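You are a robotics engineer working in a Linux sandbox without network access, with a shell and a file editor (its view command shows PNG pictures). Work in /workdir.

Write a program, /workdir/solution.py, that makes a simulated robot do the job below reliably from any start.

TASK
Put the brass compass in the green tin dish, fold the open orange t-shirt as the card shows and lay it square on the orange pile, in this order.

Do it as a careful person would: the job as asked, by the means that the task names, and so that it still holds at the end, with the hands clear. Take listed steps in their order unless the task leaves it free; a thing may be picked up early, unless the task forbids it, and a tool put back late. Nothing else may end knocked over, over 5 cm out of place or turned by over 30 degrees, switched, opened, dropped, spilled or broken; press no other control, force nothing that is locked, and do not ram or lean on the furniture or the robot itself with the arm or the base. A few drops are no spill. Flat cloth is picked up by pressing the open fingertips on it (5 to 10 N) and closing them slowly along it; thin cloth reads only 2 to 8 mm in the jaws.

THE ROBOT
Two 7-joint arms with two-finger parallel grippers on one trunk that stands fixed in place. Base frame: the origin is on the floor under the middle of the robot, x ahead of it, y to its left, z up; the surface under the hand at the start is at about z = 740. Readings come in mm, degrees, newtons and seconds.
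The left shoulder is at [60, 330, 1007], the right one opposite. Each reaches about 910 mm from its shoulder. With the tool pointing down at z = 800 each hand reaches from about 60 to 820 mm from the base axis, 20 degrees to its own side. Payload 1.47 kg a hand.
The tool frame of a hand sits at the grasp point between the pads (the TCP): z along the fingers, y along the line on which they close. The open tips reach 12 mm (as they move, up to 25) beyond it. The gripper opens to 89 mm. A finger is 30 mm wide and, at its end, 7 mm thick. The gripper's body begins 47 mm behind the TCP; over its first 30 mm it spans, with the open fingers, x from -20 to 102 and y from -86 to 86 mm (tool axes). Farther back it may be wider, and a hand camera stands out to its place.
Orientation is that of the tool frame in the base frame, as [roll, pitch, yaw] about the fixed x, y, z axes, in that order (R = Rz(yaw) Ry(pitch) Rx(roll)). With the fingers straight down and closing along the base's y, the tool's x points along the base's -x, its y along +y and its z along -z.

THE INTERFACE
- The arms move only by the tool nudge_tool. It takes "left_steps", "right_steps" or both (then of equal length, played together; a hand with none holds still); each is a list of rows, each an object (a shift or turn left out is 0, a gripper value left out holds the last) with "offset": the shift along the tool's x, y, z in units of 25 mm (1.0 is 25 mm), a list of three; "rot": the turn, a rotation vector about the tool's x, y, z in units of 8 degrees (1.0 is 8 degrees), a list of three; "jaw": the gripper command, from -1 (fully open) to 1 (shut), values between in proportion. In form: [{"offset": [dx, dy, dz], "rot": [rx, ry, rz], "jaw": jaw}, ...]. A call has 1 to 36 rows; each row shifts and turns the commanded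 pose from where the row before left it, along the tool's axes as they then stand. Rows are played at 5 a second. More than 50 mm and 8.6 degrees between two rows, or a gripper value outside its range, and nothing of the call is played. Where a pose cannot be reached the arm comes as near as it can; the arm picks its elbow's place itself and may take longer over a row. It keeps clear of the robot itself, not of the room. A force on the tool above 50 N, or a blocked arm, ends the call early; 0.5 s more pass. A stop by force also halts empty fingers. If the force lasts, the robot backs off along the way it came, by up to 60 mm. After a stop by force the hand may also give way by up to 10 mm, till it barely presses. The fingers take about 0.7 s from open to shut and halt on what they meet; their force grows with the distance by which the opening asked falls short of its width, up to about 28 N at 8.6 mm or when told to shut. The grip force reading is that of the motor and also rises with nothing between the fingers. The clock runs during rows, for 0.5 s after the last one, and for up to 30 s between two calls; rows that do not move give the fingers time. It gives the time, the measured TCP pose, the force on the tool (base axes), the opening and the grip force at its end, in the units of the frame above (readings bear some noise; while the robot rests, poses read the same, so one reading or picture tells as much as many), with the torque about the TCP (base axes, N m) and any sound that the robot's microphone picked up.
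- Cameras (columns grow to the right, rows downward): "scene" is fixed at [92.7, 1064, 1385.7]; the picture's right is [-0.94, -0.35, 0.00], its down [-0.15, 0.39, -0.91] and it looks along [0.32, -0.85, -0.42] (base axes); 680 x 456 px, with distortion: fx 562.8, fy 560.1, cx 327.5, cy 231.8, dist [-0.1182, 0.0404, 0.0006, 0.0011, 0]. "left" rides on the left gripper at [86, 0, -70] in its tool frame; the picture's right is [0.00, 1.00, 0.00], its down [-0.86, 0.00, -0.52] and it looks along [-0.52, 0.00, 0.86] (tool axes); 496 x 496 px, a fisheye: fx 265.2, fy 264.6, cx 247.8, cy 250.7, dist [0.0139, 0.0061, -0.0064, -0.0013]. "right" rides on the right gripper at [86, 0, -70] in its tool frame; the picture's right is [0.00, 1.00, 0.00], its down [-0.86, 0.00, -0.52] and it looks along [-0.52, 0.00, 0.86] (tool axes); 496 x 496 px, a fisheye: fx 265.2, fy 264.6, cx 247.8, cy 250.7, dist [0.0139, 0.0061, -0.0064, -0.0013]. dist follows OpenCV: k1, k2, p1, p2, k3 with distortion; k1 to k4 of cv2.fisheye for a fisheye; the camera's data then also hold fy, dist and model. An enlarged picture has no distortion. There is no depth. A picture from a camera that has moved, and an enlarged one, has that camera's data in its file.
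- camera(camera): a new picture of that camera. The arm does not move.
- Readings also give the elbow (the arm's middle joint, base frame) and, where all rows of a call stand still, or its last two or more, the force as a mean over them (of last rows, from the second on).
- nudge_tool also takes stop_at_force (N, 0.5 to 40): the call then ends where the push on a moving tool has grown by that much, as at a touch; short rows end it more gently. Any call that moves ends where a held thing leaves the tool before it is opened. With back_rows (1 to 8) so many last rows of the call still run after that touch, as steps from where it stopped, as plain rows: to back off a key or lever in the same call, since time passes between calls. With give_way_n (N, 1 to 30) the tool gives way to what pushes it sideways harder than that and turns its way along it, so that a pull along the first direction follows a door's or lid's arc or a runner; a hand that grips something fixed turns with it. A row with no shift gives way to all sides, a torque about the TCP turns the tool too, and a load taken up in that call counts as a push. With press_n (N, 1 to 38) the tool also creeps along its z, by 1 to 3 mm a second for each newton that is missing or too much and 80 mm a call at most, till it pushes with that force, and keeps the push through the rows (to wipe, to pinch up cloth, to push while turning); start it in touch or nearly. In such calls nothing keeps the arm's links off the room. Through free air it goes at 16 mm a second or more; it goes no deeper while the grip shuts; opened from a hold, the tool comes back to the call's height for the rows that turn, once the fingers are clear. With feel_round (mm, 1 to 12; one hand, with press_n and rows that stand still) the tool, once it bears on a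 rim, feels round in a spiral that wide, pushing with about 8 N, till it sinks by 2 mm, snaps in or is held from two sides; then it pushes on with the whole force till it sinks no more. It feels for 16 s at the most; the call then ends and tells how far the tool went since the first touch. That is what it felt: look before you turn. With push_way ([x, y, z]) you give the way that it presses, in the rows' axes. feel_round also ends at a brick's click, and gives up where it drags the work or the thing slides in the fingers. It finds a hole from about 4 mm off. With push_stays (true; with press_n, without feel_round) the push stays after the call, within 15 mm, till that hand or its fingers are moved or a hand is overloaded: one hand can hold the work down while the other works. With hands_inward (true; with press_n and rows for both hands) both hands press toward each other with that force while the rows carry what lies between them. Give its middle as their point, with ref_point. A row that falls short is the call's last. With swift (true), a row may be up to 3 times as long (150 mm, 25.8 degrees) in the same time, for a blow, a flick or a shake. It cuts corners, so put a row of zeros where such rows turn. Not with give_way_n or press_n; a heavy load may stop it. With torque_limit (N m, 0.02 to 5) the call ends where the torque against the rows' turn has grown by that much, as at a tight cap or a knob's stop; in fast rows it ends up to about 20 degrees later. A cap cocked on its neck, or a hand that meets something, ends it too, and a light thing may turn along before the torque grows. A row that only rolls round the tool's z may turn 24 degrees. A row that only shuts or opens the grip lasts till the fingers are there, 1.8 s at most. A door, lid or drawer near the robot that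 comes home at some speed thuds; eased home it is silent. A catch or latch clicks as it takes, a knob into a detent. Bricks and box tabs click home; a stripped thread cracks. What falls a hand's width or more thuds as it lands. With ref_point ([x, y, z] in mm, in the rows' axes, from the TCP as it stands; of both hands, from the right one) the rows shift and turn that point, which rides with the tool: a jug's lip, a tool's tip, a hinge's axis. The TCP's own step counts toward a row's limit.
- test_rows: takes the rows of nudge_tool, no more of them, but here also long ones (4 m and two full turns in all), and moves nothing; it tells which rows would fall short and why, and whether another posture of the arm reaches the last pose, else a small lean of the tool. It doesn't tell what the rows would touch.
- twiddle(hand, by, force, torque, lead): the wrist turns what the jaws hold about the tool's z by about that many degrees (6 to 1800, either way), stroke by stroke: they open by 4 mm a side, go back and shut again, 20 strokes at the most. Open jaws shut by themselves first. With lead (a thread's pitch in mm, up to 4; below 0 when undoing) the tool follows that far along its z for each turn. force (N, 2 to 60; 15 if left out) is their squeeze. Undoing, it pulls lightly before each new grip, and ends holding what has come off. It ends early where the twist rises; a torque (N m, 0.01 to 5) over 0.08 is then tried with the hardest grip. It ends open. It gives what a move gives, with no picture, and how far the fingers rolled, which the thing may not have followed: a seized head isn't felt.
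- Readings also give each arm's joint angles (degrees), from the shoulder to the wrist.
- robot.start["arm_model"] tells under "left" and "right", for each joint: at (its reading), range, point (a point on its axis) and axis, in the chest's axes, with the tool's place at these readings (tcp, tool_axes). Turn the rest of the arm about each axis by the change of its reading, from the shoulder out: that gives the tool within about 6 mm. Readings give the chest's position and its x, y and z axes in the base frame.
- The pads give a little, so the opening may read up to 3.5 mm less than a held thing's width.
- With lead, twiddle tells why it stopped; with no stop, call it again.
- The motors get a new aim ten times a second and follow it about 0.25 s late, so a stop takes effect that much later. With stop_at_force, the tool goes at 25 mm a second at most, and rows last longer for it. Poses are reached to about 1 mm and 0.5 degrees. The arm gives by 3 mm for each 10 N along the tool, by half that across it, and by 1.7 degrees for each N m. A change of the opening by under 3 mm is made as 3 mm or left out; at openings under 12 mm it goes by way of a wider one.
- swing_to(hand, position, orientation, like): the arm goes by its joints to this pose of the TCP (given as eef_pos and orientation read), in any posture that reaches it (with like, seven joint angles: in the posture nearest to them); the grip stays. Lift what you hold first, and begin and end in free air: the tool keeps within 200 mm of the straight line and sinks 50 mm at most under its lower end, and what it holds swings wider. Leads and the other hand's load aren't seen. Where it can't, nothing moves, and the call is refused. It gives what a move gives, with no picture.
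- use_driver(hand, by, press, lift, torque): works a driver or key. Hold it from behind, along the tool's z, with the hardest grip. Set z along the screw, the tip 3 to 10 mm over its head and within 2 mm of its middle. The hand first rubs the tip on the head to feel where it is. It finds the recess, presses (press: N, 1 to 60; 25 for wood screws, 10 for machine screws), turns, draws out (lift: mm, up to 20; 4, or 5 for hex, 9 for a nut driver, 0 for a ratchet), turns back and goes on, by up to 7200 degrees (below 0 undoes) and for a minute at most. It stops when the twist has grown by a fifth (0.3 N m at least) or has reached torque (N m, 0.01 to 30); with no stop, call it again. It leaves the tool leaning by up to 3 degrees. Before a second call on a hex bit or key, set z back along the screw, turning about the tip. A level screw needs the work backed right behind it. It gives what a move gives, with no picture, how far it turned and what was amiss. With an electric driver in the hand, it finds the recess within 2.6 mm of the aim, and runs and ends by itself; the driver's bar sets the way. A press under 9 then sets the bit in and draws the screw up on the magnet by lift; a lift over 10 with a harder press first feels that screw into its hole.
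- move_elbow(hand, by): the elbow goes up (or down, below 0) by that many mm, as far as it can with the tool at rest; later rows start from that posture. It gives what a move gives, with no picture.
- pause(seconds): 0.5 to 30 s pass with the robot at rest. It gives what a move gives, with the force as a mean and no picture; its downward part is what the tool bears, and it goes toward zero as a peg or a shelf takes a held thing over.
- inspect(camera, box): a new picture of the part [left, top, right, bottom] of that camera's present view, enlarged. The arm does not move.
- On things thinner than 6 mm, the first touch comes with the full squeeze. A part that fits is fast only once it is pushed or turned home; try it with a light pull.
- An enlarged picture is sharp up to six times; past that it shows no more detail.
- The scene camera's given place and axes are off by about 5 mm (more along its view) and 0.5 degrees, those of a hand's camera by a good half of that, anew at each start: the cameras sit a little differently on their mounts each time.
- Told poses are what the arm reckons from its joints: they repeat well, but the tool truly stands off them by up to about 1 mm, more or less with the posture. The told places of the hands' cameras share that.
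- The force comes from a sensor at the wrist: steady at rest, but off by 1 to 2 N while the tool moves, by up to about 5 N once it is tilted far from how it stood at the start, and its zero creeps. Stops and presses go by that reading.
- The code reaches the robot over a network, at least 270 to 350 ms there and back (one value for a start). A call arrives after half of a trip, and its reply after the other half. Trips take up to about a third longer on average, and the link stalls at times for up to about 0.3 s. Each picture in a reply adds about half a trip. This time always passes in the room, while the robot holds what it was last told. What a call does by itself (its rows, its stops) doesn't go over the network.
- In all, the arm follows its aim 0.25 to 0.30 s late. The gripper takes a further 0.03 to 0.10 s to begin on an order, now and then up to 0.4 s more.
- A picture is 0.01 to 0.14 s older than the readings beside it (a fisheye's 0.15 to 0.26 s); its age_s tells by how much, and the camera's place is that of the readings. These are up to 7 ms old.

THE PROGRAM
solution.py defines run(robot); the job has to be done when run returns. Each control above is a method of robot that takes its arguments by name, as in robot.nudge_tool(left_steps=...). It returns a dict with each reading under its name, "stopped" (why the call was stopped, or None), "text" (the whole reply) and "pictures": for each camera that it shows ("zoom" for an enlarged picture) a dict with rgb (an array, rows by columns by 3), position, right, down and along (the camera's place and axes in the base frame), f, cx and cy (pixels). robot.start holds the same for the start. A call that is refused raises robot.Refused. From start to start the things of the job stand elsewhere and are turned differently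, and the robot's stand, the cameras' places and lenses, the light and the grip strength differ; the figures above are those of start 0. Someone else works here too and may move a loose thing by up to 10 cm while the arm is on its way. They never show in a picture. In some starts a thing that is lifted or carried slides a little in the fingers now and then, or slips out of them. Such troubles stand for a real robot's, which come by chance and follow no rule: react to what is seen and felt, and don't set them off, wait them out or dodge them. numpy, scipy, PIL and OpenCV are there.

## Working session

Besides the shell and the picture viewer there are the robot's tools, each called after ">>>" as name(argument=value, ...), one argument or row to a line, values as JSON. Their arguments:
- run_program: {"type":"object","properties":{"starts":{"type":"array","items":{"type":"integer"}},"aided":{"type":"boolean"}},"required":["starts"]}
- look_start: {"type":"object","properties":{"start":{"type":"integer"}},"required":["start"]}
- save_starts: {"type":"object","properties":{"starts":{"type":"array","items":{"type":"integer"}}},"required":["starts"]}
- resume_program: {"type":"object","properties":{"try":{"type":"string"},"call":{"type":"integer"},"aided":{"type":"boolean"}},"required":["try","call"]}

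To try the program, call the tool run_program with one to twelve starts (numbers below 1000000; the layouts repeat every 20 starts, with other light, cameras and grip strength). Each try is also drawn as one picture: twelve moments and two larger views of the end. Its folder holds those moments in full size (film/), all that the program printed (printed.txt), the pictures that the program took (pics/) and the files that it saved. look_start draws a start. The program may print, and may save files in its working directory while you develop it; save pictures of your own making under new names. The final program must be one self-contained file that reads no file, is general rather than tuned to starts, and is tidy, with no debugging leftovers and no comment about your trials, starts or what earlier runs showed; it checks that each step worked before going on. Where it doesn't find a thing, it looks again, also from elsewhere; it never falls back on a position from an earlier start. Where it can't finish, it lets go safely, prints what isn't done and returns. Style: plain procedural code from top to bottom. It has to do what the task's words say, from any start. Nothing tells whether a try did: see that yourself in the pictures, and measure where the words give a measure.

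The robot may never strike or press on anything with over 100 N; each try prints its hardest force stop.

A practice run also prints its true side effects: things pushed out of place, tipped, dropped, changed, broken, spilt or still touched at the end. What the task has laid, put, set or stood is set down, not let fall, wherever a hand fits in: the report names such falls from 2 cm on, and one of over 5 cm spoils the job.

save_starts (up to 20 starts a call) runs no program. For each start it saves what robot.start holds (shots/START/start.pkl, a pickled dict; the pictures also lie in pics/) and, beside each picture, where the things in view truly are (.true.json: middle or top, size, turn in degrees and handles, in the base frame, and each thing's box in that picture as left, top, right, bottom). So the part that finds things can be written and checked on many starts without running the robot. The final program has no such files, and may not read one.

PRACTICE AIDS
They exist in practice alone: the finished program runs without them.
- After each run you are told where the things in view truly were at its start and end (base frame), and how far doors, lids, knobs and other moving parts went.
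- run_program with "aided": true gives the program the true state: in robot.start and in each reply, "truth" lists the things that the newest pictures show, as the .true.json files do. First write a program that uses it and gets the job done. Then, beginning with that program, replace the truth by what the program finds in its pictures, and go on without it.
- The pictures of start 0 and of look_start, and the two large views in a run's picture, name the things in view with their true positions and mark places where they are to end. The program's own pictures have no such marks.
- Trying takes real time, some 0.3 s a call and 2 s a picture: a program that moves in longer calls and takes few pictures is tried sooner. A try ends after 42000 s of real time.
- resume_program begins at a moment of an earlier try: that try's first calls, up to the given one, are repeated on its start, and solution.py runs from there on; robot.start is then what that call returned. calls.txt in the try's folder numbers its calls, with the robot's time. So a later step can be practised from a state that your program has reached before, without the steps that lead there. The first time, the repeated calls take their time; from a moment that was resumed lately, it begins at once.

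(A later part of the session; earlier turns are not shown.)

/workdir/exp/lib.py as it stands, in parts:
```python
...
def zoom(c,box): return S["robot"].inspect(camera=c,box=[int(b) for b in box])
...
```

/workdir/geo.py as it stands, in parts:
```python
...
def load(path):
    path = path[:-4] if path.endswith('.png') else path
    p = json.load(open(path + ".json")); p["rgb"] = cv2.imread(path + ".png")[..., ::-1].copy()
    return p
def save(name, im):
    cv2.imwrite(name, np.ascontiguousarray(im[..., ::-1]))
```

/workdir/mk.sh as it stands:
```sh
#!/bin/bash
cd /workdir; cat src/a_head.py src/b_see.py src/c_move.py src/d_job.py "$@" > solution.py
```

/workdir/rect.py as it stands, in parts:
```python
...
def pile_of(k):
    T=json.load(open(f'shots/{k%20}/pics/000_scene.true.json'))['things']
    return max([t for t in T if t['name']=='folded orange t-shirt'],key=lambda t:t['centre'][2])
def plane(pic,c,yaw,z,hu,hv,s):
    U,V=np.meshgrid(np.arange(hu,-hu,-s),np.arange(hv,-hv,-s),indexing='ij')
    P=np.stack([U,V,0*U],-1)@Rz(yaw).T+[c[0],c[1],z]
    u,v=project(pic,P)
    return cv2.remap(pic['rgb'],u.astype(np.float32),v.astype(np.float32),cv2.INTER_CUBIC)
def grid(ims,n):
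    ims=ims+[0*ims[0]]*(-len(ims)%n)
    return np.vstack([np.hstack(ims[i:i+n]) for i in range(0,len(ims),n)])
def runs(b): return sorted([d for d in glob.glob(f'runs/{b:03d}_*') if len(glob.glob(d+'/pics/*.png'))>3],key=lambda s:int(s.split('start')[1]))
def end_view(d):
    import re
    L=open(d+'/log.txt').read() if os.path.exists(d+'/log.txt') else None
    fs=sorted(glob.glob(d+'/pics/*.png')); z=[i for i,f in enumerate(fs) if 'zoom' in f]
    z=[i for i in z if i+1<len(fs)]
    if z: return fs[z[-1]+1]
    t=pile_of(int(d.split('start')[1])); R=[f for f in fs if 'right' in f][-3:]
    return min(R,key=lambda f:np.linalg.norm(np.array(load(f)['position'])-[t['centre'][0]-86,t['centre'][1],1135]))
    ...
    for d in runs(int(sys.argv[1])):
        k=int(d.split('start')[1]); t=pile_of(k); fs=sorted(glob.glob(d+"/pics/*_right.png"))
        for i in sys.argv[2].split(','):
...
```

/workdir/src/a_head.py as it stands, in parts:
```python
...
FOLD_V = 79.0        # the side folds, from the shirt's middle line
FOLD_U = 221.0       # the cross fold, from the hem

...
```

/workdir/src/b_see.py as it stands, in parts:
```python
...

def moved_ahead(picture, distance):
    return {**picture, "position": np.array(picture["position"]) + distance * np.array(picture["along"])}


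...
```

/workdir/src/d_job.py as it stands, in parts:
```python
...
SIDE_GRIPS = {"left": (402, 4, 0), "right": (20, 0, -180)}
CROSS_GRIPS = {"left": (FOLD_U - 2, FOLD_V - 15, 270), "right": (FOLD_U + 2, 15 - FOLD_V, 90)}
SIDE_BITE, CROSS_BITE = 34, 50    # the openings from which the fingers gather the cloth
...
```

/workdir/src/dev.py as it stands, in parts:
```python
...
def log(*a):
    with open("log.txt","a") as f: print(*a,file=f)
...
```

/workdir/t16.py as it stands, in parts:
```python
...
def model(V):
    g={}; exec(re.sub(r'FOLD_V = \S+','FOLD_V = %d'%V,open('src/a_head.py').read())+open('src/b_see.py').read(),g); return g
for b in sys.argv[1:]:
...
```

View /workdir/view/a.jpg

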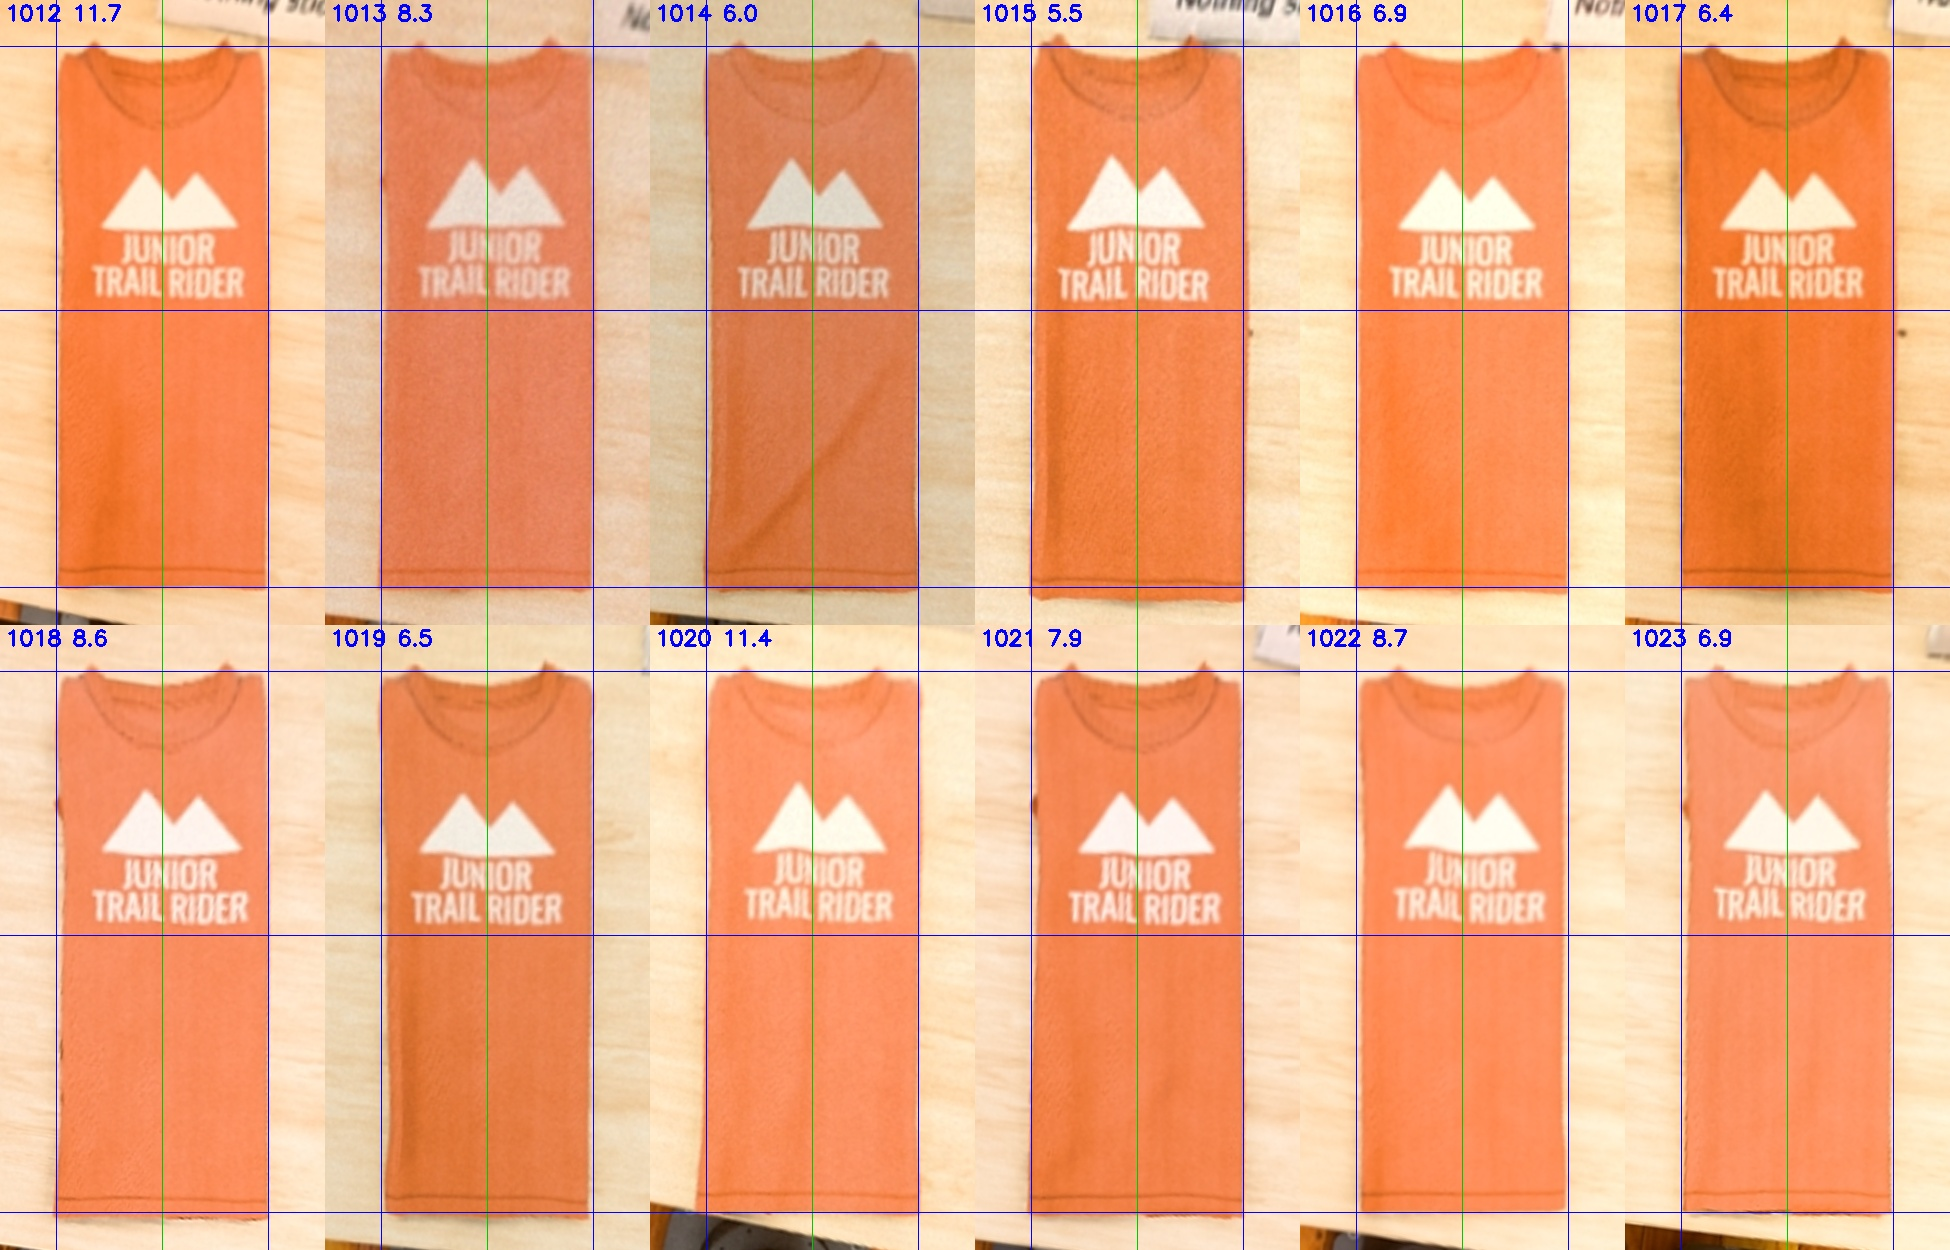

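```bash
cd /workdir && python meas.py 19 | cut -c1-120; for d in runs/019_*; do python - $d <<'E'
import sys,re
L=open(sys.argv[1]+'/log.txt').read()
a=eval(re.findall(r'LAID (\[.*)',L)[0]); c=eval(re.findall(r'corners (.*) neck',L)[-1]); n=re.findall(r'neck \[(.*)\]',L)[-1].split()
print(sys.argv[1][-3:],re.findall('VARIANT (.*)',L)[0],'| laid hem',a[0][0],a[1][0],'neck',a[4][0],'| final hem',c[0][0],c[1][0],'neck',n[0])
E
done; python - <<'E'
from rect import *
ims=[]
for k in (120,126,128,125,122,124,127,130):
    z=sorted(glob.glob(f'runs/019_start{k}/pics/*zoom.png'))[-1]; im=cv2.imread(z)[...,::-1]; im=cv2.resize(im,(480,330)); cv2.putText(im,str(k),(5,20),0,.7,(0,0,255),2); ims.append(im)
save('view/a.jpg',grid(ims,4))
E
```

```text
start  L80  R80   L0   R0 L-80 R-80 Wcol Wfol farL farR farM nrL  nrR  pr_u pr_v  ang  top
 120   82  -92   80  -92   78  -90  174  169  102  107   97 -111 -111  -49   -8  0.5  815 slow V 77 sweep 35
 121   83  -97   84  -93   82  -88  180  170  116  114  108 -108 -110  -37   -5  0.2  818 fast V 77 sweep 8
 122   94 -104   87  -99   84  -87  198  172  102  106   98 -110 -105  -49   -8 -2.5  815 slow V 81 sweep 8
 123  100  -96   94  -88   85  -84  196  169  108  101  100 -108 -111  -46    6 -0.5  814 fast V 81 sweep 35
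 124   94  -87   86  -84   81  -82  182  162  115  108   98 -108 -108  -43   16  2.2  817 slow V 77 sweep 8
 125   92  -98   90 -100   85  -91  190  176  100  100   94 -105 -126  -72  -12  3.8  818 fast V 77 sweep 35
 126  101 -104   86 -100   78  -94  206  172  108  106  102 -108 -108  -48   -1  0.0  816 slow V 81 sweep 35
 127  110  -94  100  -93   84  -88  204  173  102  100   96 -112 -111  -48    0  0.0  814 fast V 81 sweep 8
 128   90  -94   84  -89   78  -88  184  166  107  104   98 -112 -110  -50    1  0.8  814 slow V 77 sweep 35
 129  102  -90   88  -87   82  -85  191  166  113  103  100 -108 -109  -46    7  2.0  815 fast V 77 sweep 8
 130   86 -108   80 -112   78 -102  194  180  104  108  102 -109 -111  -47  -23 -3.2  813 slow V 81 sweep 8
 131   90 -104   84  -99   82  -92  194  173  108  100  100 -114 -116  -63    0  3.0  815 fast V 81 sweep 35
mean   94  -97   87  -95   82  -89  191  171  107  105  100 -110 -111  -50   -2  0.5  815
sd    8.0  6.5  5.6  7.3  2.6  5.1  9.3  4.5  5.3  4.1  3.3  2.3  4.9  8.9  9.6  2.0  1.5
120 slow V 77 sweep 35 | laid hem 99 108 neck 102 | final hem 99.0 108.0 neck 98.
121 fast V 77 sweep 8 | laid hem 94 101 neck 103 | final hem 95.0 101.0 neck 104.
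122 slow V 81 sweep 8 | laid hem 106 105 neck 96 | final hem 107.0 105.0 neck 97.
123 fast V 81 sweep 35 | laid hem 108 104 neck 104 | final hem 109.0 104.0 neck 102.
124 slow V 77 sweep 8 | laid hem 114 105 neck 102 | final hem 114.0 104.0 neck 102.
125 fast V 77 sweep 35 | laid hem 113 107 neck 88 | final hem 113.0 107.0 neck 78.
126 slow V 81 sweep 35 | laid hem 117 102 neck 101 | final hem 117.0 102.0 neck 102.
127 fast V 81 sweep 8 | laid hem 103 106 neck 103 | final hem 103.0 106.0 neck 104.
128 slow V 77 sweep 35 | laid hem 98 96 neck 102 | final hem 98.0 96.0 neck 98.
129 fast V 77 sweep 8 | laid hem 99 84 neck 104 | final hem 99.0 85.0 neck 105.
130 slow V 81 sweep 8 | laid hem 106 106 neck 98 | final hem 106.0 106.0 neck 98.
131 fast V 81 sweep 35 | laid hem 110 103 neck 95 | final hem 110.0 104.0 neck 88.
```

View /workdir/view/a.jpg

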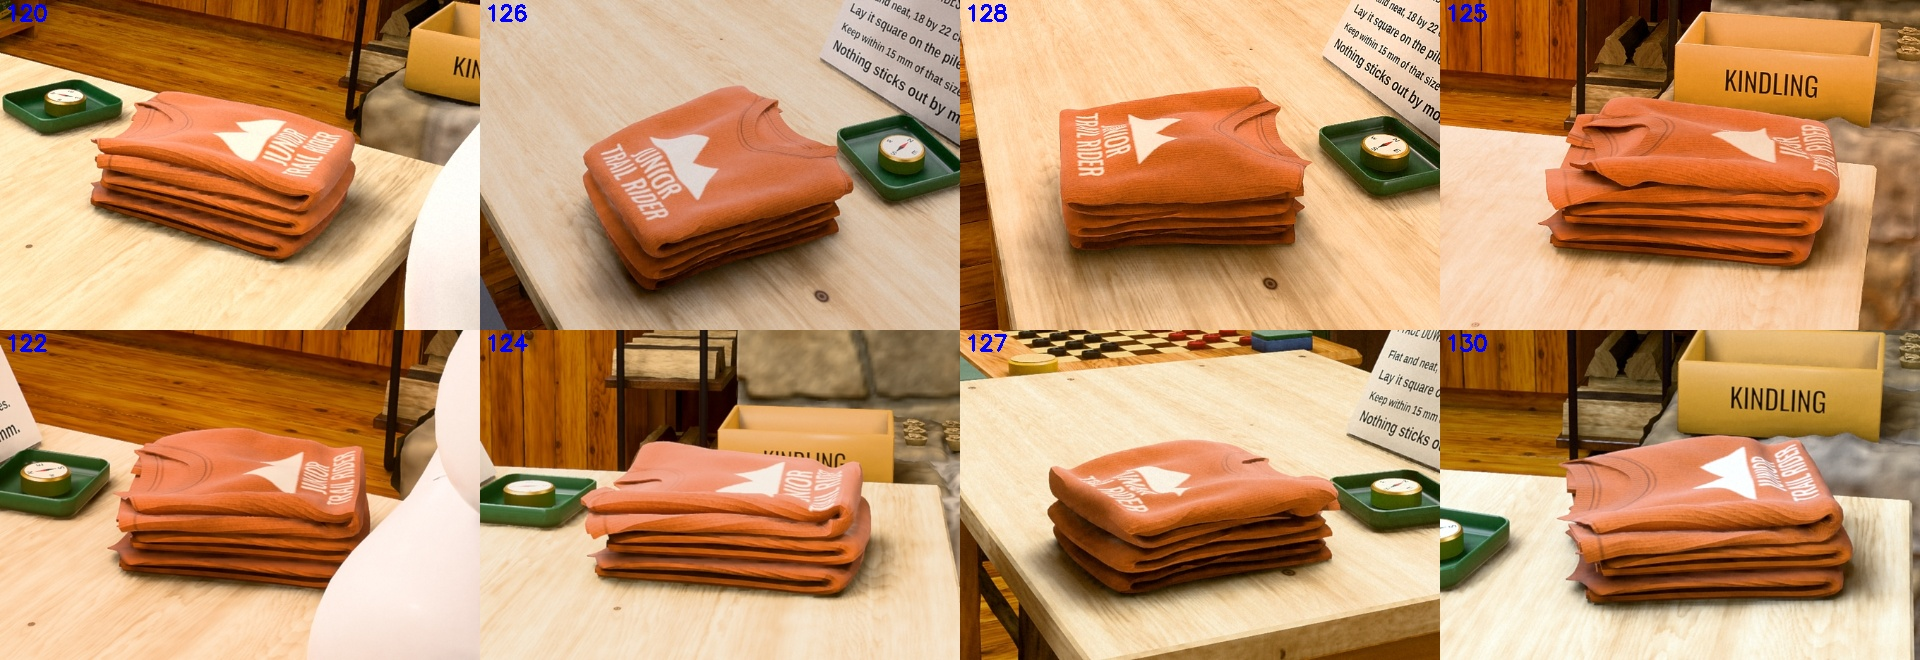

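```bash
cd /workdir && python - <<'E'
s=open('src/d_job.py').read()
s=s.replace('''CROSS_GRIPS = {"left": (FOLD_U - 2, FOLD_V - 15, 270), "right": (FOLD_U + 2, 15 - FOLD_V, 90)}''','''CROSS_GRIPS = {"left": (FOLD_U, FOLD_V - 14, 270), "right": (FOLD_U, 14 - FOLD_V, 90)}''')
open('src/d_job.py','w').write(s)
s=open('src/a_head.py').read()
s=s.replace('FOLD_U = 221.0','FOLD_U = 219.0')
open('src/a_head.py','w').write(s)
E
./mk.sh && python -m pyflakes solution.py 2>&1 | head; awk 'length>120' solution.py; wc solution.py; grep -n "CROSS_GRIPS =" solution.py; sed -n '/^def get_ready/,$p' solution.py
```

```text
python3.13: No module named pyflakes
  736  4440 33967 solution.py
530:CROSS_GRIPS = {"left": (FOLD_U, FOLD_V - 14, 270), "right": (FOLD_U, 14 - FOLD_V, 90)}
def get_ready(robot):
    """Bring the hands over the table, and check each one's camera on a thing of known size."""
    for hand, thing, area in (("right", PILE, PILE_AREA), ("left", OPEN_SHIRT, HEM_AREA)):
        take_stance(robot, hand, "down")
        camera_errors[hand] += camera_error(photo(robot, hand), thing, *area)


def let_go(robot):
    """Set down whatever the hands hold, and lift them clear."""
    holding = [hand for hand in SIDES if 1 < gap(hand) < 55 and readings[hand + "_gripper_force"] > 2]
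    if holding:
        touch_down(robot, holding, TABLE + 5, 0)
        grip(robot, holding, [max(map(gap, holding)) + 15] * 2)
    for hand in SIDES:
        rise(robot, [hand], TABLE + 190, max(gap(hand), 20))


def run(robot):
    readings.update(robot.start)
    compass_job, shirt_job = "put the compass in the dish", "fold the t-shirt and lay it square on the pile"
    left_to_do = [compass_job, shirt_job]
    try:
        get_ready(robot)
        pile, dish = put_compass_in_dish(robot)
        left_to_do = [shirt_job]
        pile_top = feel_pile_top(robot, pile)
        pile = fold_and_stack(robot, pile, dish, pile_top)
        check_stack(robot, pile, pile_top)
        left_to_do = [compass_job]
        _, dish, compass, _ = look_at_right_side(robot, pile)
        if not lies_in_dish(compass, dish):
            raise Unfinished("it no longer lies there")
        print("Done: the compass is in the dish and the folded t-shirt lies on the pile.")
    except (Unfinished, robot.Refused) as trouble:
        print(f"Not done: {'; '.join(left_to_do)} ({trouble}).")
        let_go(robot)
```

>>> run_program(
  starts=[1024,1025,1026,1027,1028,1029,1030,1031,1032,1033,1034,1035],
)

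```text
start 1024: the program ran to its end; ended at 161 s after 76 calls; force stops 0; side effects: none; picture: runs/021_start1024/film.png
truly, at the start (base frame, mm): brass compass middle [378.0, -116.0, 791.0], turned -68.0 degrees; compass dish top [597.0, -225.0, 744.0], turned -96.0 degrees; orange t-shirt middle [455.0, 203.0, 742.0], its own corners (two of the hem, then the upper outer ends) [[206.0, 342.0, 742.0], [244.0, 12.0, 742.0], [597.0, -35.0, 743.0], [541.0, 466.0, 743.0]], the middle of its top edge [657.0, 226.0, 742.0], 100% lying open; folded orange t-shirt middle [383.0, -121.0, 771.0], turned -92.0 degrees; folded orange t-shirt middle [393.0, -119.0, 750.0], turned -94.0 degrees; green tin dish middle [597.0, -225.0, 750.0], turned -96.0 degrees; folding card middle [785.0, -139.0, 873.0], turned -95.0 degrees
truly, at the end (base frame, mm): brass compass middle [597.0, -231.0, 753.0], turned -73.0 degrees; compass dish top [597.0, -225.0, 744.0], turned -96.0 degrees; orange t-shirt middle [385.0, -118.0, 794.0], its own corners (two of the hem, then the upper outer ends) [[495.0, -63.0, 788.0], [492.0, -163.0, 789.0], [437.0, -74.0, 791.0], [452.0, -149.0, 796.0]], the middle of its top edge [488.0, -121.0, 787.0], 27% lying open; folded orange t-shirt middle [383.0, -121.0, 771.0], turned -92.0 degrees; folded orange t-shirt middle [393.0, -119.0, 750.0], turned -94.0 degrees; green tin dish middle [597.0, -225.0, 750.0], turned -96.0 degrees; folding card middle [785.0, -139.0, 873.0], turned -95.0 degrees
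Done: the compass is in the dish and the folded t-shirt lies on the pile.

start 1025: the program ran to its end; ended at 170 s after 76 calls; force stops 0; side effects: none; picture: runs/021_start1025/film.png
truly, at the start (base frame, mm): brass compass middle [394.0, -259.0, 791.0], turned -59.0 degrees; compass dish top [669.0, -198.0, 744.0], turned -97.0 degrees; orange t-shirt middle [521.0, 166.0, 742.0], its own corners (two of the hem, then the upper outer ends) [[271.0, 303.0, 742.0], [312.0, -28.0, 742.0], [666.0, -71.0, 743.0], [604.0, 431.0, 743.0]], the middle of its top edge [722.0, 191.0, 742.0], 100% lying open; folded orange t-shirt middle [399.0, -263.0, 771.0], turned -83.0 degrees; folded orange t-shirt middle [411.0, -254.0, 750.0], turned -86.0 degrees; green tin dish middle [669.0, -198.0, 750.0], turned -97.0 degrees
truly, at the end (base frame, mm): brass compass middle [667.0, -201.0, 753.0], turned -67.0 degrees; compass dish top [669.0, -198.0, 744.0], turned -97.0 degrees; orange t-shirt middle [392.0, -263.0, 793.0], its own corners (two of the hem, then the upper outer ends) [[496.0, -204.0, 791.0], [505.0, -285.0, 789.0], [430.0, -200.0, 791.0], [439.0, -298.0, 795.0]], the middle of its top edge [498.0, -250.0, 790.0], 27% lying open; folded orange t-shirt middle [399.0, -263.0, 771.0], turned -83.0 degrees; folded orange t-shirt middle [411.0, -254.0, 750.0], turned -86.0 degrees; green tin dish middle [669.0, -198.0, 750.0], turned -97.0 degrees
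Done: the compass is in the dish and the folded t-shirt lies on the pile.

start 1026: the program ran to its end; ended at 161 s after 76 calls; force stops 0; side effects: none; picture: runs/021_start1026/film.png
truly, at the start (base frame, mm): brass compass middle [380.0, -145.0, 791.0], turned -69.0 degrees; compass dish top [597.0, -192.0, 744.0], turned -101.0 degrees; orange t-shirt middle [471.0, 216.0, 742.0], its own corners (two of the hem, then the upper outer ends) [[221.0, 353.0, 742.0], [262.0, 22.0, 742.0], [616.0, -21.0, 743.0], [554.0, 480.0, 743.0]], the middle of its top edge [672.0, 241.0, 742.0], 100% lying open; folded orange t-shirt middle [384.0, -150.0, 771.0], turned -93.0 degrees; folded orange t-shirt middle [394.0, -150.0, 750.0], turned -95.0 degrees; green tin dish middle [597.0, -192.0, 750.0], turned -101.0 degrees; folding card middle [771.0, -163.0, 873.0], turned -90.0 degrees
truly, at the end (base frame, mm): brass compass middle [598.0, -197.0, 753.0], turned -79.0 degrees; compass dish top [597.0, -192.0, 744.0], turned -101.0 degrees; orange t-shirt middle [383.0, -149.0, 794.0], its own corners (two of the hem, then the upper outer ends) [[490.0, -122.0, 791.0], [489.0, -179.0, 794.0], [419.0, -158.0, 798.0], [409.0, -161.0, 799.0]], the middle of its top edge [490.0, -151.0, 789.0], 26% lying open; folded orange t-shirt middle [384.0, -150.0, 771.0], turned -93.0 degrees; folded orange t-shirt middle [394.0, -150.0, 750.0], turned -95.0 degrees; green tin dish middle [597.0, -192.0, 750.0], turned -101.0 degrees; folding card middle [771.0, -163.0, 873.0], turned -90.0 degrees
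Done: the compass is in the dish and the folded t-shirt lies on the pile.

start 1027: the program ran to its end; ended at 165 s after 76 calls; force stops 0; side effects: none; picture: runs/021_start1027/film.png
truly, at the start (base frame, mm): brass compass middle [398.0, -258.0, 791.0], turned -60.0 degrees; compass dish top [628.0, -244.0, 744.0], turned -96.0 degrees; orange t-shirt middle [521.0, 166.0, 742.0], its own corners (two of the hem, then the upper outer ends) [[271.0, 303.0, 742.0], [312.0, -28.0, 742.0], [666.0, -71.0, 743.0], [604.0, 431.0, 743.0]], the middle of its top edge [722.0, 191.0, 742.0], 100% lying open; folded orange t-shirt middle [403.0, -262.0, 771.0], turned -84.0 degrees; folded orange t-shirt middle [415.0, -254.0, 750.0], turned -86.0 degrees; green tin dish middle [628.0, -244.0, 750.0], turned -96.0 degrees; folding card middle [832.0, -181.0, 873.0], turned -87.0 degrees
truly, at the end (base frame, mm): brass compass middle [626.0, -244.0, 753.0], turned -66.0 degrees; compass dish top [628.0, -244.0, 744.0], turned -96.0 degrees; orange t-shirt middle [396.0, -265.0, 795.0], its own corners (two of the hem, then the upper outer ends) [[494.0, -230.0, 796.0], [506.0, -280.0, 795.0], [441.0, -241.0, 789.0], [439.0, -299.0, 794.0]], the middle of its top edge [506.0, -250.0, 795.0], 26% lying open; folded orange t-shirt middle [403.0, -262.0, 771.0], turned -84.0 degrees; folded orange t-shirt middle [415.0, -253.0, 750.0], turned -86.0 degrees; green tin dish middle [628.0, -244.0, 750.0], turned -96.0 degrees
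Done: the compass is in the dish and the folded t-shirt lies on the pile.

start 1028: the program ran to its end; ended at 170 s after 76 calls; force stops 0; side effects: none; picture: runs/021_start1028/film.png
truly, at the start (base frame, mm): brass compass middle [420.0, -151.0, 791.0], turned -76.0 degrees; compass dish top [650.0, -165.0, 744.0], turned -89.0 degrees; orange t-shirt middle [521.0, 216.0, 742.0], its own corners (two of the hem, then the upper outer ends) [[271.0, 353.0, 742.0], [312.0, 22.0, 742.0], [666.0, -21.0, 743.0], [604.0, 481.0, 743.0]], the middle of its top edge [722.0, 241.0, 742.0], 100% lying open; folded orange t-shirt middle [424.0, -157.0, 771.0], turned -100.0 degrees; folded orange t-shirt middle [433.0, -159.0, 750.0], turned -102.0 degrees; green tin dish middle [650.0, -165.0, 750.0], turned -89.0 degrees
truly, at the end (base frame, mm): brass compass middle [652.0, -166.0, 753.0], turned -75.0 degrees; compass dish top [650.0, -165.0, 744.0], turned -89.0 degrees; orange t-shirt middle [417.0, -161.0, 794.0], its own corners (two of the hem, then the upper outer ends) [[522.0, -158.0, 793.0], [521.0, -205.0, 789.0], [463.0, -142.0, 790.0], [448.0, -199.0, 794.0]], the middle of its top edge [524.0, -172.0, 793.0], 26% lying open; folded orange t-shirt middle [424.0, -157.0, 771.0], turned -100.0 degrees; folded orange t-shirt middle [433.0, -159.0, 750.0], turned -102.0 degrees; green tin dish middle [650.0, -165.0, 750.0], turned -89.0 degrees
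Done: the compass is in the dish and the folded t-shirt lies on the pile.

start 1029: the program ran to its end; ended at 160 s after 76 calls; force stops 0; side effects: none; picture: runs/021_start1029/film.png
truly, at the start (base frame, mm): brass compass middle [380.0, -172.0, 791.0], turned -67.0 degrees; compass dish top [598.0, -186.0, 744.0], turned -85.0 degrees; orange t-shirt middle [471.0, 216.0, 742.0], its own corners (two of the hem, then the upper outer ends) [[221.0, 353.0, 742.0], [262.0, 22.0, 742.0], [616.0, -21.0, 743.0], [554.0, 480.0, 743.0]], the middle of its top edge [672.0, 241.0, 742.0], 100% lying open; folded orange t-shirt middle [385.0, -177.0, 771.0], turned -91.0 degrees; folded orange t-shirt middle [395.0, -175.0, 750.0], turned -93.0 degrees; green tin dish middle [598.0, -186.0, 750.0], turned -85.0 degrees; folding card middle [779.0, -138.0, 873.0], turned -91.0 degrees
truly, at the end (base frame, mm): brass compass middle [597.0, -188.0, 753.0], turned -61.0 degrees; compass dish top [598.0, -186.0, 744.0], turned -85.0 degrees; orange t-shirt middle [380.0, -183.0, 794.0], its own corners (two of the hem, then the upper outer ends) [[484.0, -142.0, 791.0], [487.0, -199.0, 792.0], [419.0, -134.0, 790.0], [416.0, -238.0, 797.0]], the middle of its top edge [490.0, -183.0, 791.0], 26% lying open; folded orange t-shirt middle [385.0, -177.0, 771.0], turned -91.0 degrees; folded orange t-shirt middle [395.0, -175.0, 750.0], turned -93.0 degrees; green tin dish middle [598.0, -186.0, 750.0], turned -85.0 degrees; folding card middle [779.0, -138.0, 873.0], turned -91.0 degrees
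Done: the compass is in the dish and the folded t-shirt lies on the pile.

start 1030: the program ran to its end; ended at 164 s after 76 calls; force stops 0; side effects: none; picture: runs/021_start1030/film.png
truly, at the start (base frame, mm): brass compass middle [366.0, -224.0, 791.0], turned -50.0 degrees; compass dish top [595.0, -183.0, 744.0], turned -100.0 degrees; orange t-shirt middle [455.0, 223.0, 742.0], its own corners (two of the hem, then the upper outer ends) [[204.0, 359.0, 742.0], [246.0, 29.0, 742.0], [601.0, -13.0, 743.0], [537.0, 488.0, 743.0]], the middle of its top edge [656.0, 248.0, 742.0], 100% lying open; green tin dish middle [595.0, -183.0, 750.0], turned -100.0 degrees; folding card middle [784.0, -115.0, 873.0], turned -89.0 degrees; folded orange t-shirt middle [371.0, -227.0, 771.0], turned -74.0 degrees; folded orange t-shirt middle [381.0, -216.0, 750.0], turned -77.0 degrees
truly, at the end (base frame, mm): brass compass middle [594.0, -184.0, 753.0], turned -60.0 degrees; compass dish top [595.0, -183.0, 744.0], turned -100.0 degrees; orange t-shirt middle [359.0, -233.0, 794.0], its own corners (two of the hem, then the upper outer ends) [[456.0, -178.0, 791.0], [475.0, -233.0, 792.0], [384.0, -200.0, 790.0], [407.0, -256.0, 794.0]], the middle of its top edge [457.0, -192.0, 791.0], 27% lying open; folded orange t-shirt middle [371.0, -227.0, 771.0], turned -74.0 degrees; folded orange t-shirt middle [381.0, -216.0, 750.0], turned -77.0 degrees; green tin dish middle [595.0, -183.0, 750.0], turned -100.0 degrees; folding card middle [784.0, -115.0, 873.0], turned -89.0 degrees
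Done: the compass is in the dish and the folded t-shirt lies on the pile.

start 1031: the program ran to its end; ended at 168 s after 76 calls; force stops 0; side effects: none; picture: runs/021_start1031/film.png
truly, at the start (base frame, mm): brass compass middle [405.0, -257.0, 791.0], turned -62.0 degrees; compass dish top [631.0, -222.0, 744.0], turned -78.0 degrees; orange t-shirt middle [521.0, 216.0, 742.0], its own corners (two of the hem, then the upper outer ends) [[271.0, 353.0, 742.0], [312.0, 22.0, 742.0], [666.0, -21.0, 743.0], [604.0, 481.0, 743.0]], the middle of its top edge [722.0, 241.0, 742.0], 100% lying open; folded orange t-shirt middle [410.0, -261.0, 771.0], turned -86.0 degrees; green tin dish middle [631.0, -222.0, 750.0], turned -78.0 degrees; folded orange t-shirt middle [422.0, -255.0, 750.0], turned -89.0 degrees
truly, at the end (base frame, mm): brass compass middle [628.0, -223.0, 753.0], turned -50.0 degrees; compass dish top [631.0, -222.0, 744.0], turned -78.0 degrees; orange t-shirt middle [404.0, -260.0, 794.0], its own corners (two of the hem, then the upper outer ends) [[508.0, -215.0, 795.0], [510.0, -279.0, 791.0], [447.0, -243.0, 786.0], [458.0, -289.0, 794.0]], the middle of its top edge [511.0, -251.0, 792.0], 27% lying open; folded orange t-shirt middle [410.0, -261.0, 771.0], turned -86.0 degrees; folded orange t-shirt middle [422.0, -255.0, 750.0], turned -89.0 degrees; green tin dish middle [631.0, -222.0, 750.0], turned -78.0 degrees
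Done: the compass is in the dish and the folded t-shirt lies on the pile.

start 1032: the program ran to its end; ended at 159 s after 76 calls; force stops 0; side effects: none; picture: runs/021_start1032/film.png
truly, at the start (base frame, mm): brass compass middle [363.0, -168.0, 791.0], turned -82.0 degrees; compass dish top [604.0, -73.0, 744.0], turned -71.0 degrees; orange t-shirt middle [471.0, 266.0, 742.0], its own corners (two of the hem, then the upper outer ends) [[221.0, 403.0, 742.0], [262.0, 72.0, 742.0], [616.0, 29.0, 743.0], [554.0, 530.0, 743.0]], the middle of its top edge [672.0, 290.0, 742.0], 100% lying open; folded orange t-shirt middle [366.0, -174.0, 771.0], turned -106.0 degrees; folded orange t-shirt middle [376.0, -173.0, 750.0], turned -108.0 degrees; green tin dish middle [604.0, -73.0, 750.0], turned -71.0 degrees; folding card middle [794.0, -1.0, 873.0], turned -87.0 degrees
truly, at the end (base frame, mm): brass compass middle [604.0, -78.0, 753.0], turned -63.0 degrees; compass dish top [604.0, -73.0, 744.0], turned -71.0 degrees; orange t-shirt middle [364.0, -172.0, 794.0], its own corners (two of the hem, then the upper outer ends) [[479.0, -159.0, 789.0], [460.0, -230.0, 791.0], [409.0, -180.0, 787.0], [398.0, -229.0, 795.0]], the middle of its top edge [473.0, -190.0, 788.0], 27% lying open; folded orange t-shirt middle [366.0, -174.0, 771.0], turned -106.0 degrees; folded orange t-shirt middle [376.0, -174.0, 750.0], turned -108.0 degrees; green tin dish middle [604.0, -73.0, 750.0], turned -71.0 degrees
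Done: the compass is in the dish and the folded t-shirt lies on the pile.

start 1033: the program ran to its end; ended at 161 s after 76 calls; force stops 0; side effects: none; picture: runs/021_start1033/film.png
truly, at the start (base frame, mm): brass compass middle [422.0, -116.0, 791.0], turned -86.0 degrees; compass dish top [644.0, -216.0, 744.0], turned -84.0 degrees; orange t-shirt middle [521.0, 266.0, 742.0], its own corners (two of the hem, then the upper outer ends) [[271.0, 403.0, 742.0], [311.0, 72.0, 742.0], [666.0, 29.0, 743.0], [604.0, 531.0, 743.0]], the middle of its top edge [722.0, 291.0, 742.0], 100% lying open; folded orange t-shirt middle [425.0, -122.0, 771.0], turned -110.0 degrees; folded orange t-shirt middle [434.0, -119.0, 750.0], turned -113.0 degrees; green tin dish middle [644.0, -216.0, 750.0], turned -84.0 degrees
truly, at the end (base frame, mm): brass compass middle [642.0, -220.0, 753.0], turned -80.0 degrees; compass dish top [644.0, -216.0, 744.0], turned -84.0 degrees; orange t-shirt middle [423.0, -121.0, 793.0], its own corners (two of the hem, then the upper outer ends) [[539.0, -121.0, 789.0], [511.0, -192.0, 789.0], [472.0, -91.0, 792.0], [468.0, -173.0, 793.0]], the middle of its top edge [524.0, -150.0, 789.0], 28% lying open; folded orange t-shirt middle [425.0, -122.0, 771.0], turned -110.0 degrees; folded orange t-shirt middle [434.0, -119.0, 750.0], turned -113.0 degrees; green tin dish middle [644.0, -216.0, 750.0], turned -84.0 degrees
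Done: the compass is in the dish and the folded t-shirt lies on the pile.

start 1034: the program ran to its end; ended at 166 s after 76 calls; force stops 0; side effects: none; picture: runs/021_start1034/film.png
truly, at the start (base frame, mm): brass compass middle [344.0, -270.0, 791.0], turned -66.0 degrees; compass dish top [600.0, -254.0, 744.0], turned -98.0 degrees; orange t-shirt middle [471.0, 166.0, 742.0], its own corners (two of the hem, then the upper outer ends) [[221.0, 303.0, 742.0], [262.0, -28.0, 742.0], [616.0, -71.0, 743.0], [554.0, 430.0, 743.0]], the middle of its top edge [672.0, 191.0, 742.0], 100% lying open; green tin dish middle [600.0, -254.0, 750.0], turned -98.0 degrees; folding card middle [793.0, -130.0, 873.0], turned -91.0 degrees; folded orange t-shirt middle [349.0, -275.0, 771.0], turned -89.0 degrees; folded orange t-shirt middle [359.0, -272.0, 750.0], turned -92.0 degrees
truly, at the end (base frame, mm): brass compass middle [598.0, -259.0, 753.0], turned -73.0 degrees; compass dish top [600.0, -254.0, 744.0], turned -98.0 degrees; orange t-shirt middle [348.0, -278.0, 794.0], its own corners (two of the hem, then the upper outer ends) [[452.0, -238.0, 790.0], [457.0, -307.0, 792.0], [394.0, -243.0, 789.0], [406.0, -318.0, 795.0]], the middle of its top edge [454.0, -278.0, 790.0], 26% lying open; folded orange t-shirt middle [349.0, -275.0, 771.0], turned -89.0 degrees; folded orange t-shirt middle [359.0, -271.0, 750.0], turned -92.0 degrees; green tin dish middle [600.0, -254.0, 750.0], turned -98.0 degrees; folding card middle [793.0, -130.0, 873.0], turned -91.0 degrees
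Done: the compass is in the dish and the folded t-shirt lies on the pile.

start 1035: the program ran to its end; ended at 163 s after 76 calls; force stops 0; side effects: none; picture: runs/021_start1035/film.png
truly, at the start (base frame, mm): brass compass middle [350.0, -144.0, 791.0], turned -60.0 degrees; compass dish top [571.0, -125.0, 744.0], turned -91.0 degrees; orange t-shirt middle [471.0, 266.0, 742.0], its own corners (two of the hem, then the upper outer ends) [[221.0, 403.0, 742.0], [261.0, 72.0, 742.0], [616.0, 29.0, 743.0], [554.0, 530.0, 743.0]], the middle of its top edge [672.0, 291.0, 742.0], 100% lying open; folded orange t-shirt middle [356.0, -148.0, 771.0], turned -84.0 degrees; folded orange t-shirt middle [368.0, -140.0, 750.0], turned -86.0 degrees; green tin dish middle [571.0, -125.0, 750.0], turned -91.0 degrees; folding card middle [785.0, -31.0, 873.0], turned -87.0 degrees
truly, at the end (base frame, mm): brass compass middle [573.0, -122.0, 753.0], turned -62.0 degrees; compass dish top [571.0, -125.0, 744.0], turned -91.0 degrees; orange t-shirt middle [343.0, -145.0, 794.0], its own corners (two of the hem, then the upper outer ends) [[448.0, -103.0, 791.0], [453.0, -164.0, 790.0], [391.0, -131.0, 787.0], [384.0, -161.0, 795.0]], the middle of its top edge [448.0, -122.0, 790.0], 27% lying open; folded orange t-shirt middle [356.0, -148.0, 771.0], turned -84.0 degrees; folded orange t-shirt middle [367.0, -140.0, 750.0], turned -86.0 degrees; green tin dish middle [571.0, -125.0, 750.0], turned -91.0 degrees
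Done: the compass is in the dish and the folded t-shirt lies on the pile.
```

```bash
cd /workdir && cat > fin.py <<'E'
# fin.py BATCH: finished outline against the bare pile's, both from the right camera (along-view error corrected)
import sys,warnings; warnings.simplefilter('ignore')
from rect import *
g={}; exec(open('src/a_head.py').read()+open('src/b_see.py').read(),g)
s=.5
def mask(p,t,z):
    im=plane(p,t['centre'],t['yaw']+90,z,170,135,s).astype(float); o=im[...,1]/(im[...,0]+1); box=np.s_[280:400,130:160]
    core=np.median(o[box]); bg=np.median(o[200:500,-12:])
    m=((o<(core+min(max(bg,core+.2),.9))/2)&(im[...,0]>70)).astype(np.uint8); m=cv2.morphologyEx(m,cv2.MORPH_OPEN,np.ones((7,7))); m[600:]=0
    n,lab,st,_=cv2.connectedComponentsWithStats(m); big=(lab==np.bincount(lab[box].ravel()).argmax()).astype(np.uint8)
    c=max(cv2.findContours(big,cv2.RETR_EXTERNAL,cv2.CHAIN_APPROX_NONE)[0],key=cv2.contourArea); F=np.zeros_like(big); cv2.drawContours(F,[c],0,1,-1); return F,im
def edges(F):
    R=np.array([(135-np.nonzero(F[int((170-u)/s)])[0][[0,-1]]*s) for u in range(-88,84,4)]); C=np.array([170-np.nonzero(F[:,int((135-v)/s)])[0][[0,-1]]*s for v in range(-68,69,4)])
    return R[:,0],-R[:,1],C[:,0],-C[:,1]
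ims=[]; T=[]
print('start | median edge L R far near | max L R far near | size W L (median) W L (max) | pile L R far near')
for d in runs(int(sys.argv[1])):
    k=int(d.split('start')[1]); t=pile_of(k); fs=sorted(glob.glob(d+'/pics/*_right.png'))
    e=g['camera_error'](load(fs[1]),g['PILE'],(450,-180),260)
    F,im=mask(g['moved_ahead'](load(end_view(d)),e),t,797); E=edges(F)
    P=edges(mask(g['moved_ahead'](load(fs[1]),e),t,773)[0])
    m=[np.median(x) for x in E]; M=[x.max() for x in E]; r=[*m,*M,m[0]+m[1],m[2]+m[3],M[0]+M[1],M[2]+M[3],*[np.median(x) for x in P]]; T.append(r)
    print(k,*['%4.0f'%x+(' |' if i%4==3 else '') for i,x in enumerate(r)],'out %.0f'%max(np.array(M)-m))
    im=cv2.resize(im.astype(np.uint8),None,fx=.6,fy=.6,interpolation=cv2.INTER_AREA); q=.6/s
    cv2.rectangle(im,(int((135-94.5)*q),int((170-114.5)*q)),(int((135+94.5)*q),int((170+114.5)*q)),(0,0,255),1); cv2.putText(im,str(k),(5,20),0,.7,(0,0,255),2); ims.append(im)
print('mean',*['%4.0f'%x+(' |' if i%4==3 else '') for i,x in enumerate(np.mean(T,0))])
save('view/a.jpg',grid(ims,6))
E
python fin.py 21
```

```text
start | median edge L R far near | max L R far near | size W L (median) W L (max) | pile L R far near
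1024   91   95  104  112 |  108  100  118  114 |  186  216  208  232 |   88   92   96  114 | out 17
1025   88   90   98  116 |   96   99  108  116 |  178  214  194  225 |   92   90   95  114 | out 10
1026   84   92  108  110 |   96   98  121  112 |  176  218  194  232 |   85   94   98  112 | out 13
1027   86   88  101  116 |   96   92  116  122 |  174  218  188  238 |   94   88   94  115 | out 14
1028   82   96   98  118 |   92  100  112  119 |  178  216  192  230 |   88   91   94  117 | out 13
1029   81   96  100  116 |   86   97  114  118 |  177  216  183  232 |   88   91   92  118 | out 14
1030   88   88   92  124 |   96   92  106  130 |  176  216  188  236 |   91   88   96  114 | out 15
1031   89   86  103  112 |  100   90  114  114 |  176  216  190  227 |   92   87   96  111 | out 12
1032   88   92  107  111 |  100   94  122  112 |  181  218  195  234 |   86   94   99  113 | out 15
1033   92   96  100  114 |  102  108  115  116 |  188  214  210  230 |   86   93   94  116 | out 14
1034   80   96   99  115 |   93  103  110  118 |  176  214  196  228 |   90   92   94  116 | out 12
1035   98   82   99  116 |  107   86  113  118 |  179  216  192  230 |   92   87  102  109 | out 14
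mean   87   92  101  115 |   98   97  114  117 |  179  216  194  231 |   89   91   96  114 |
```

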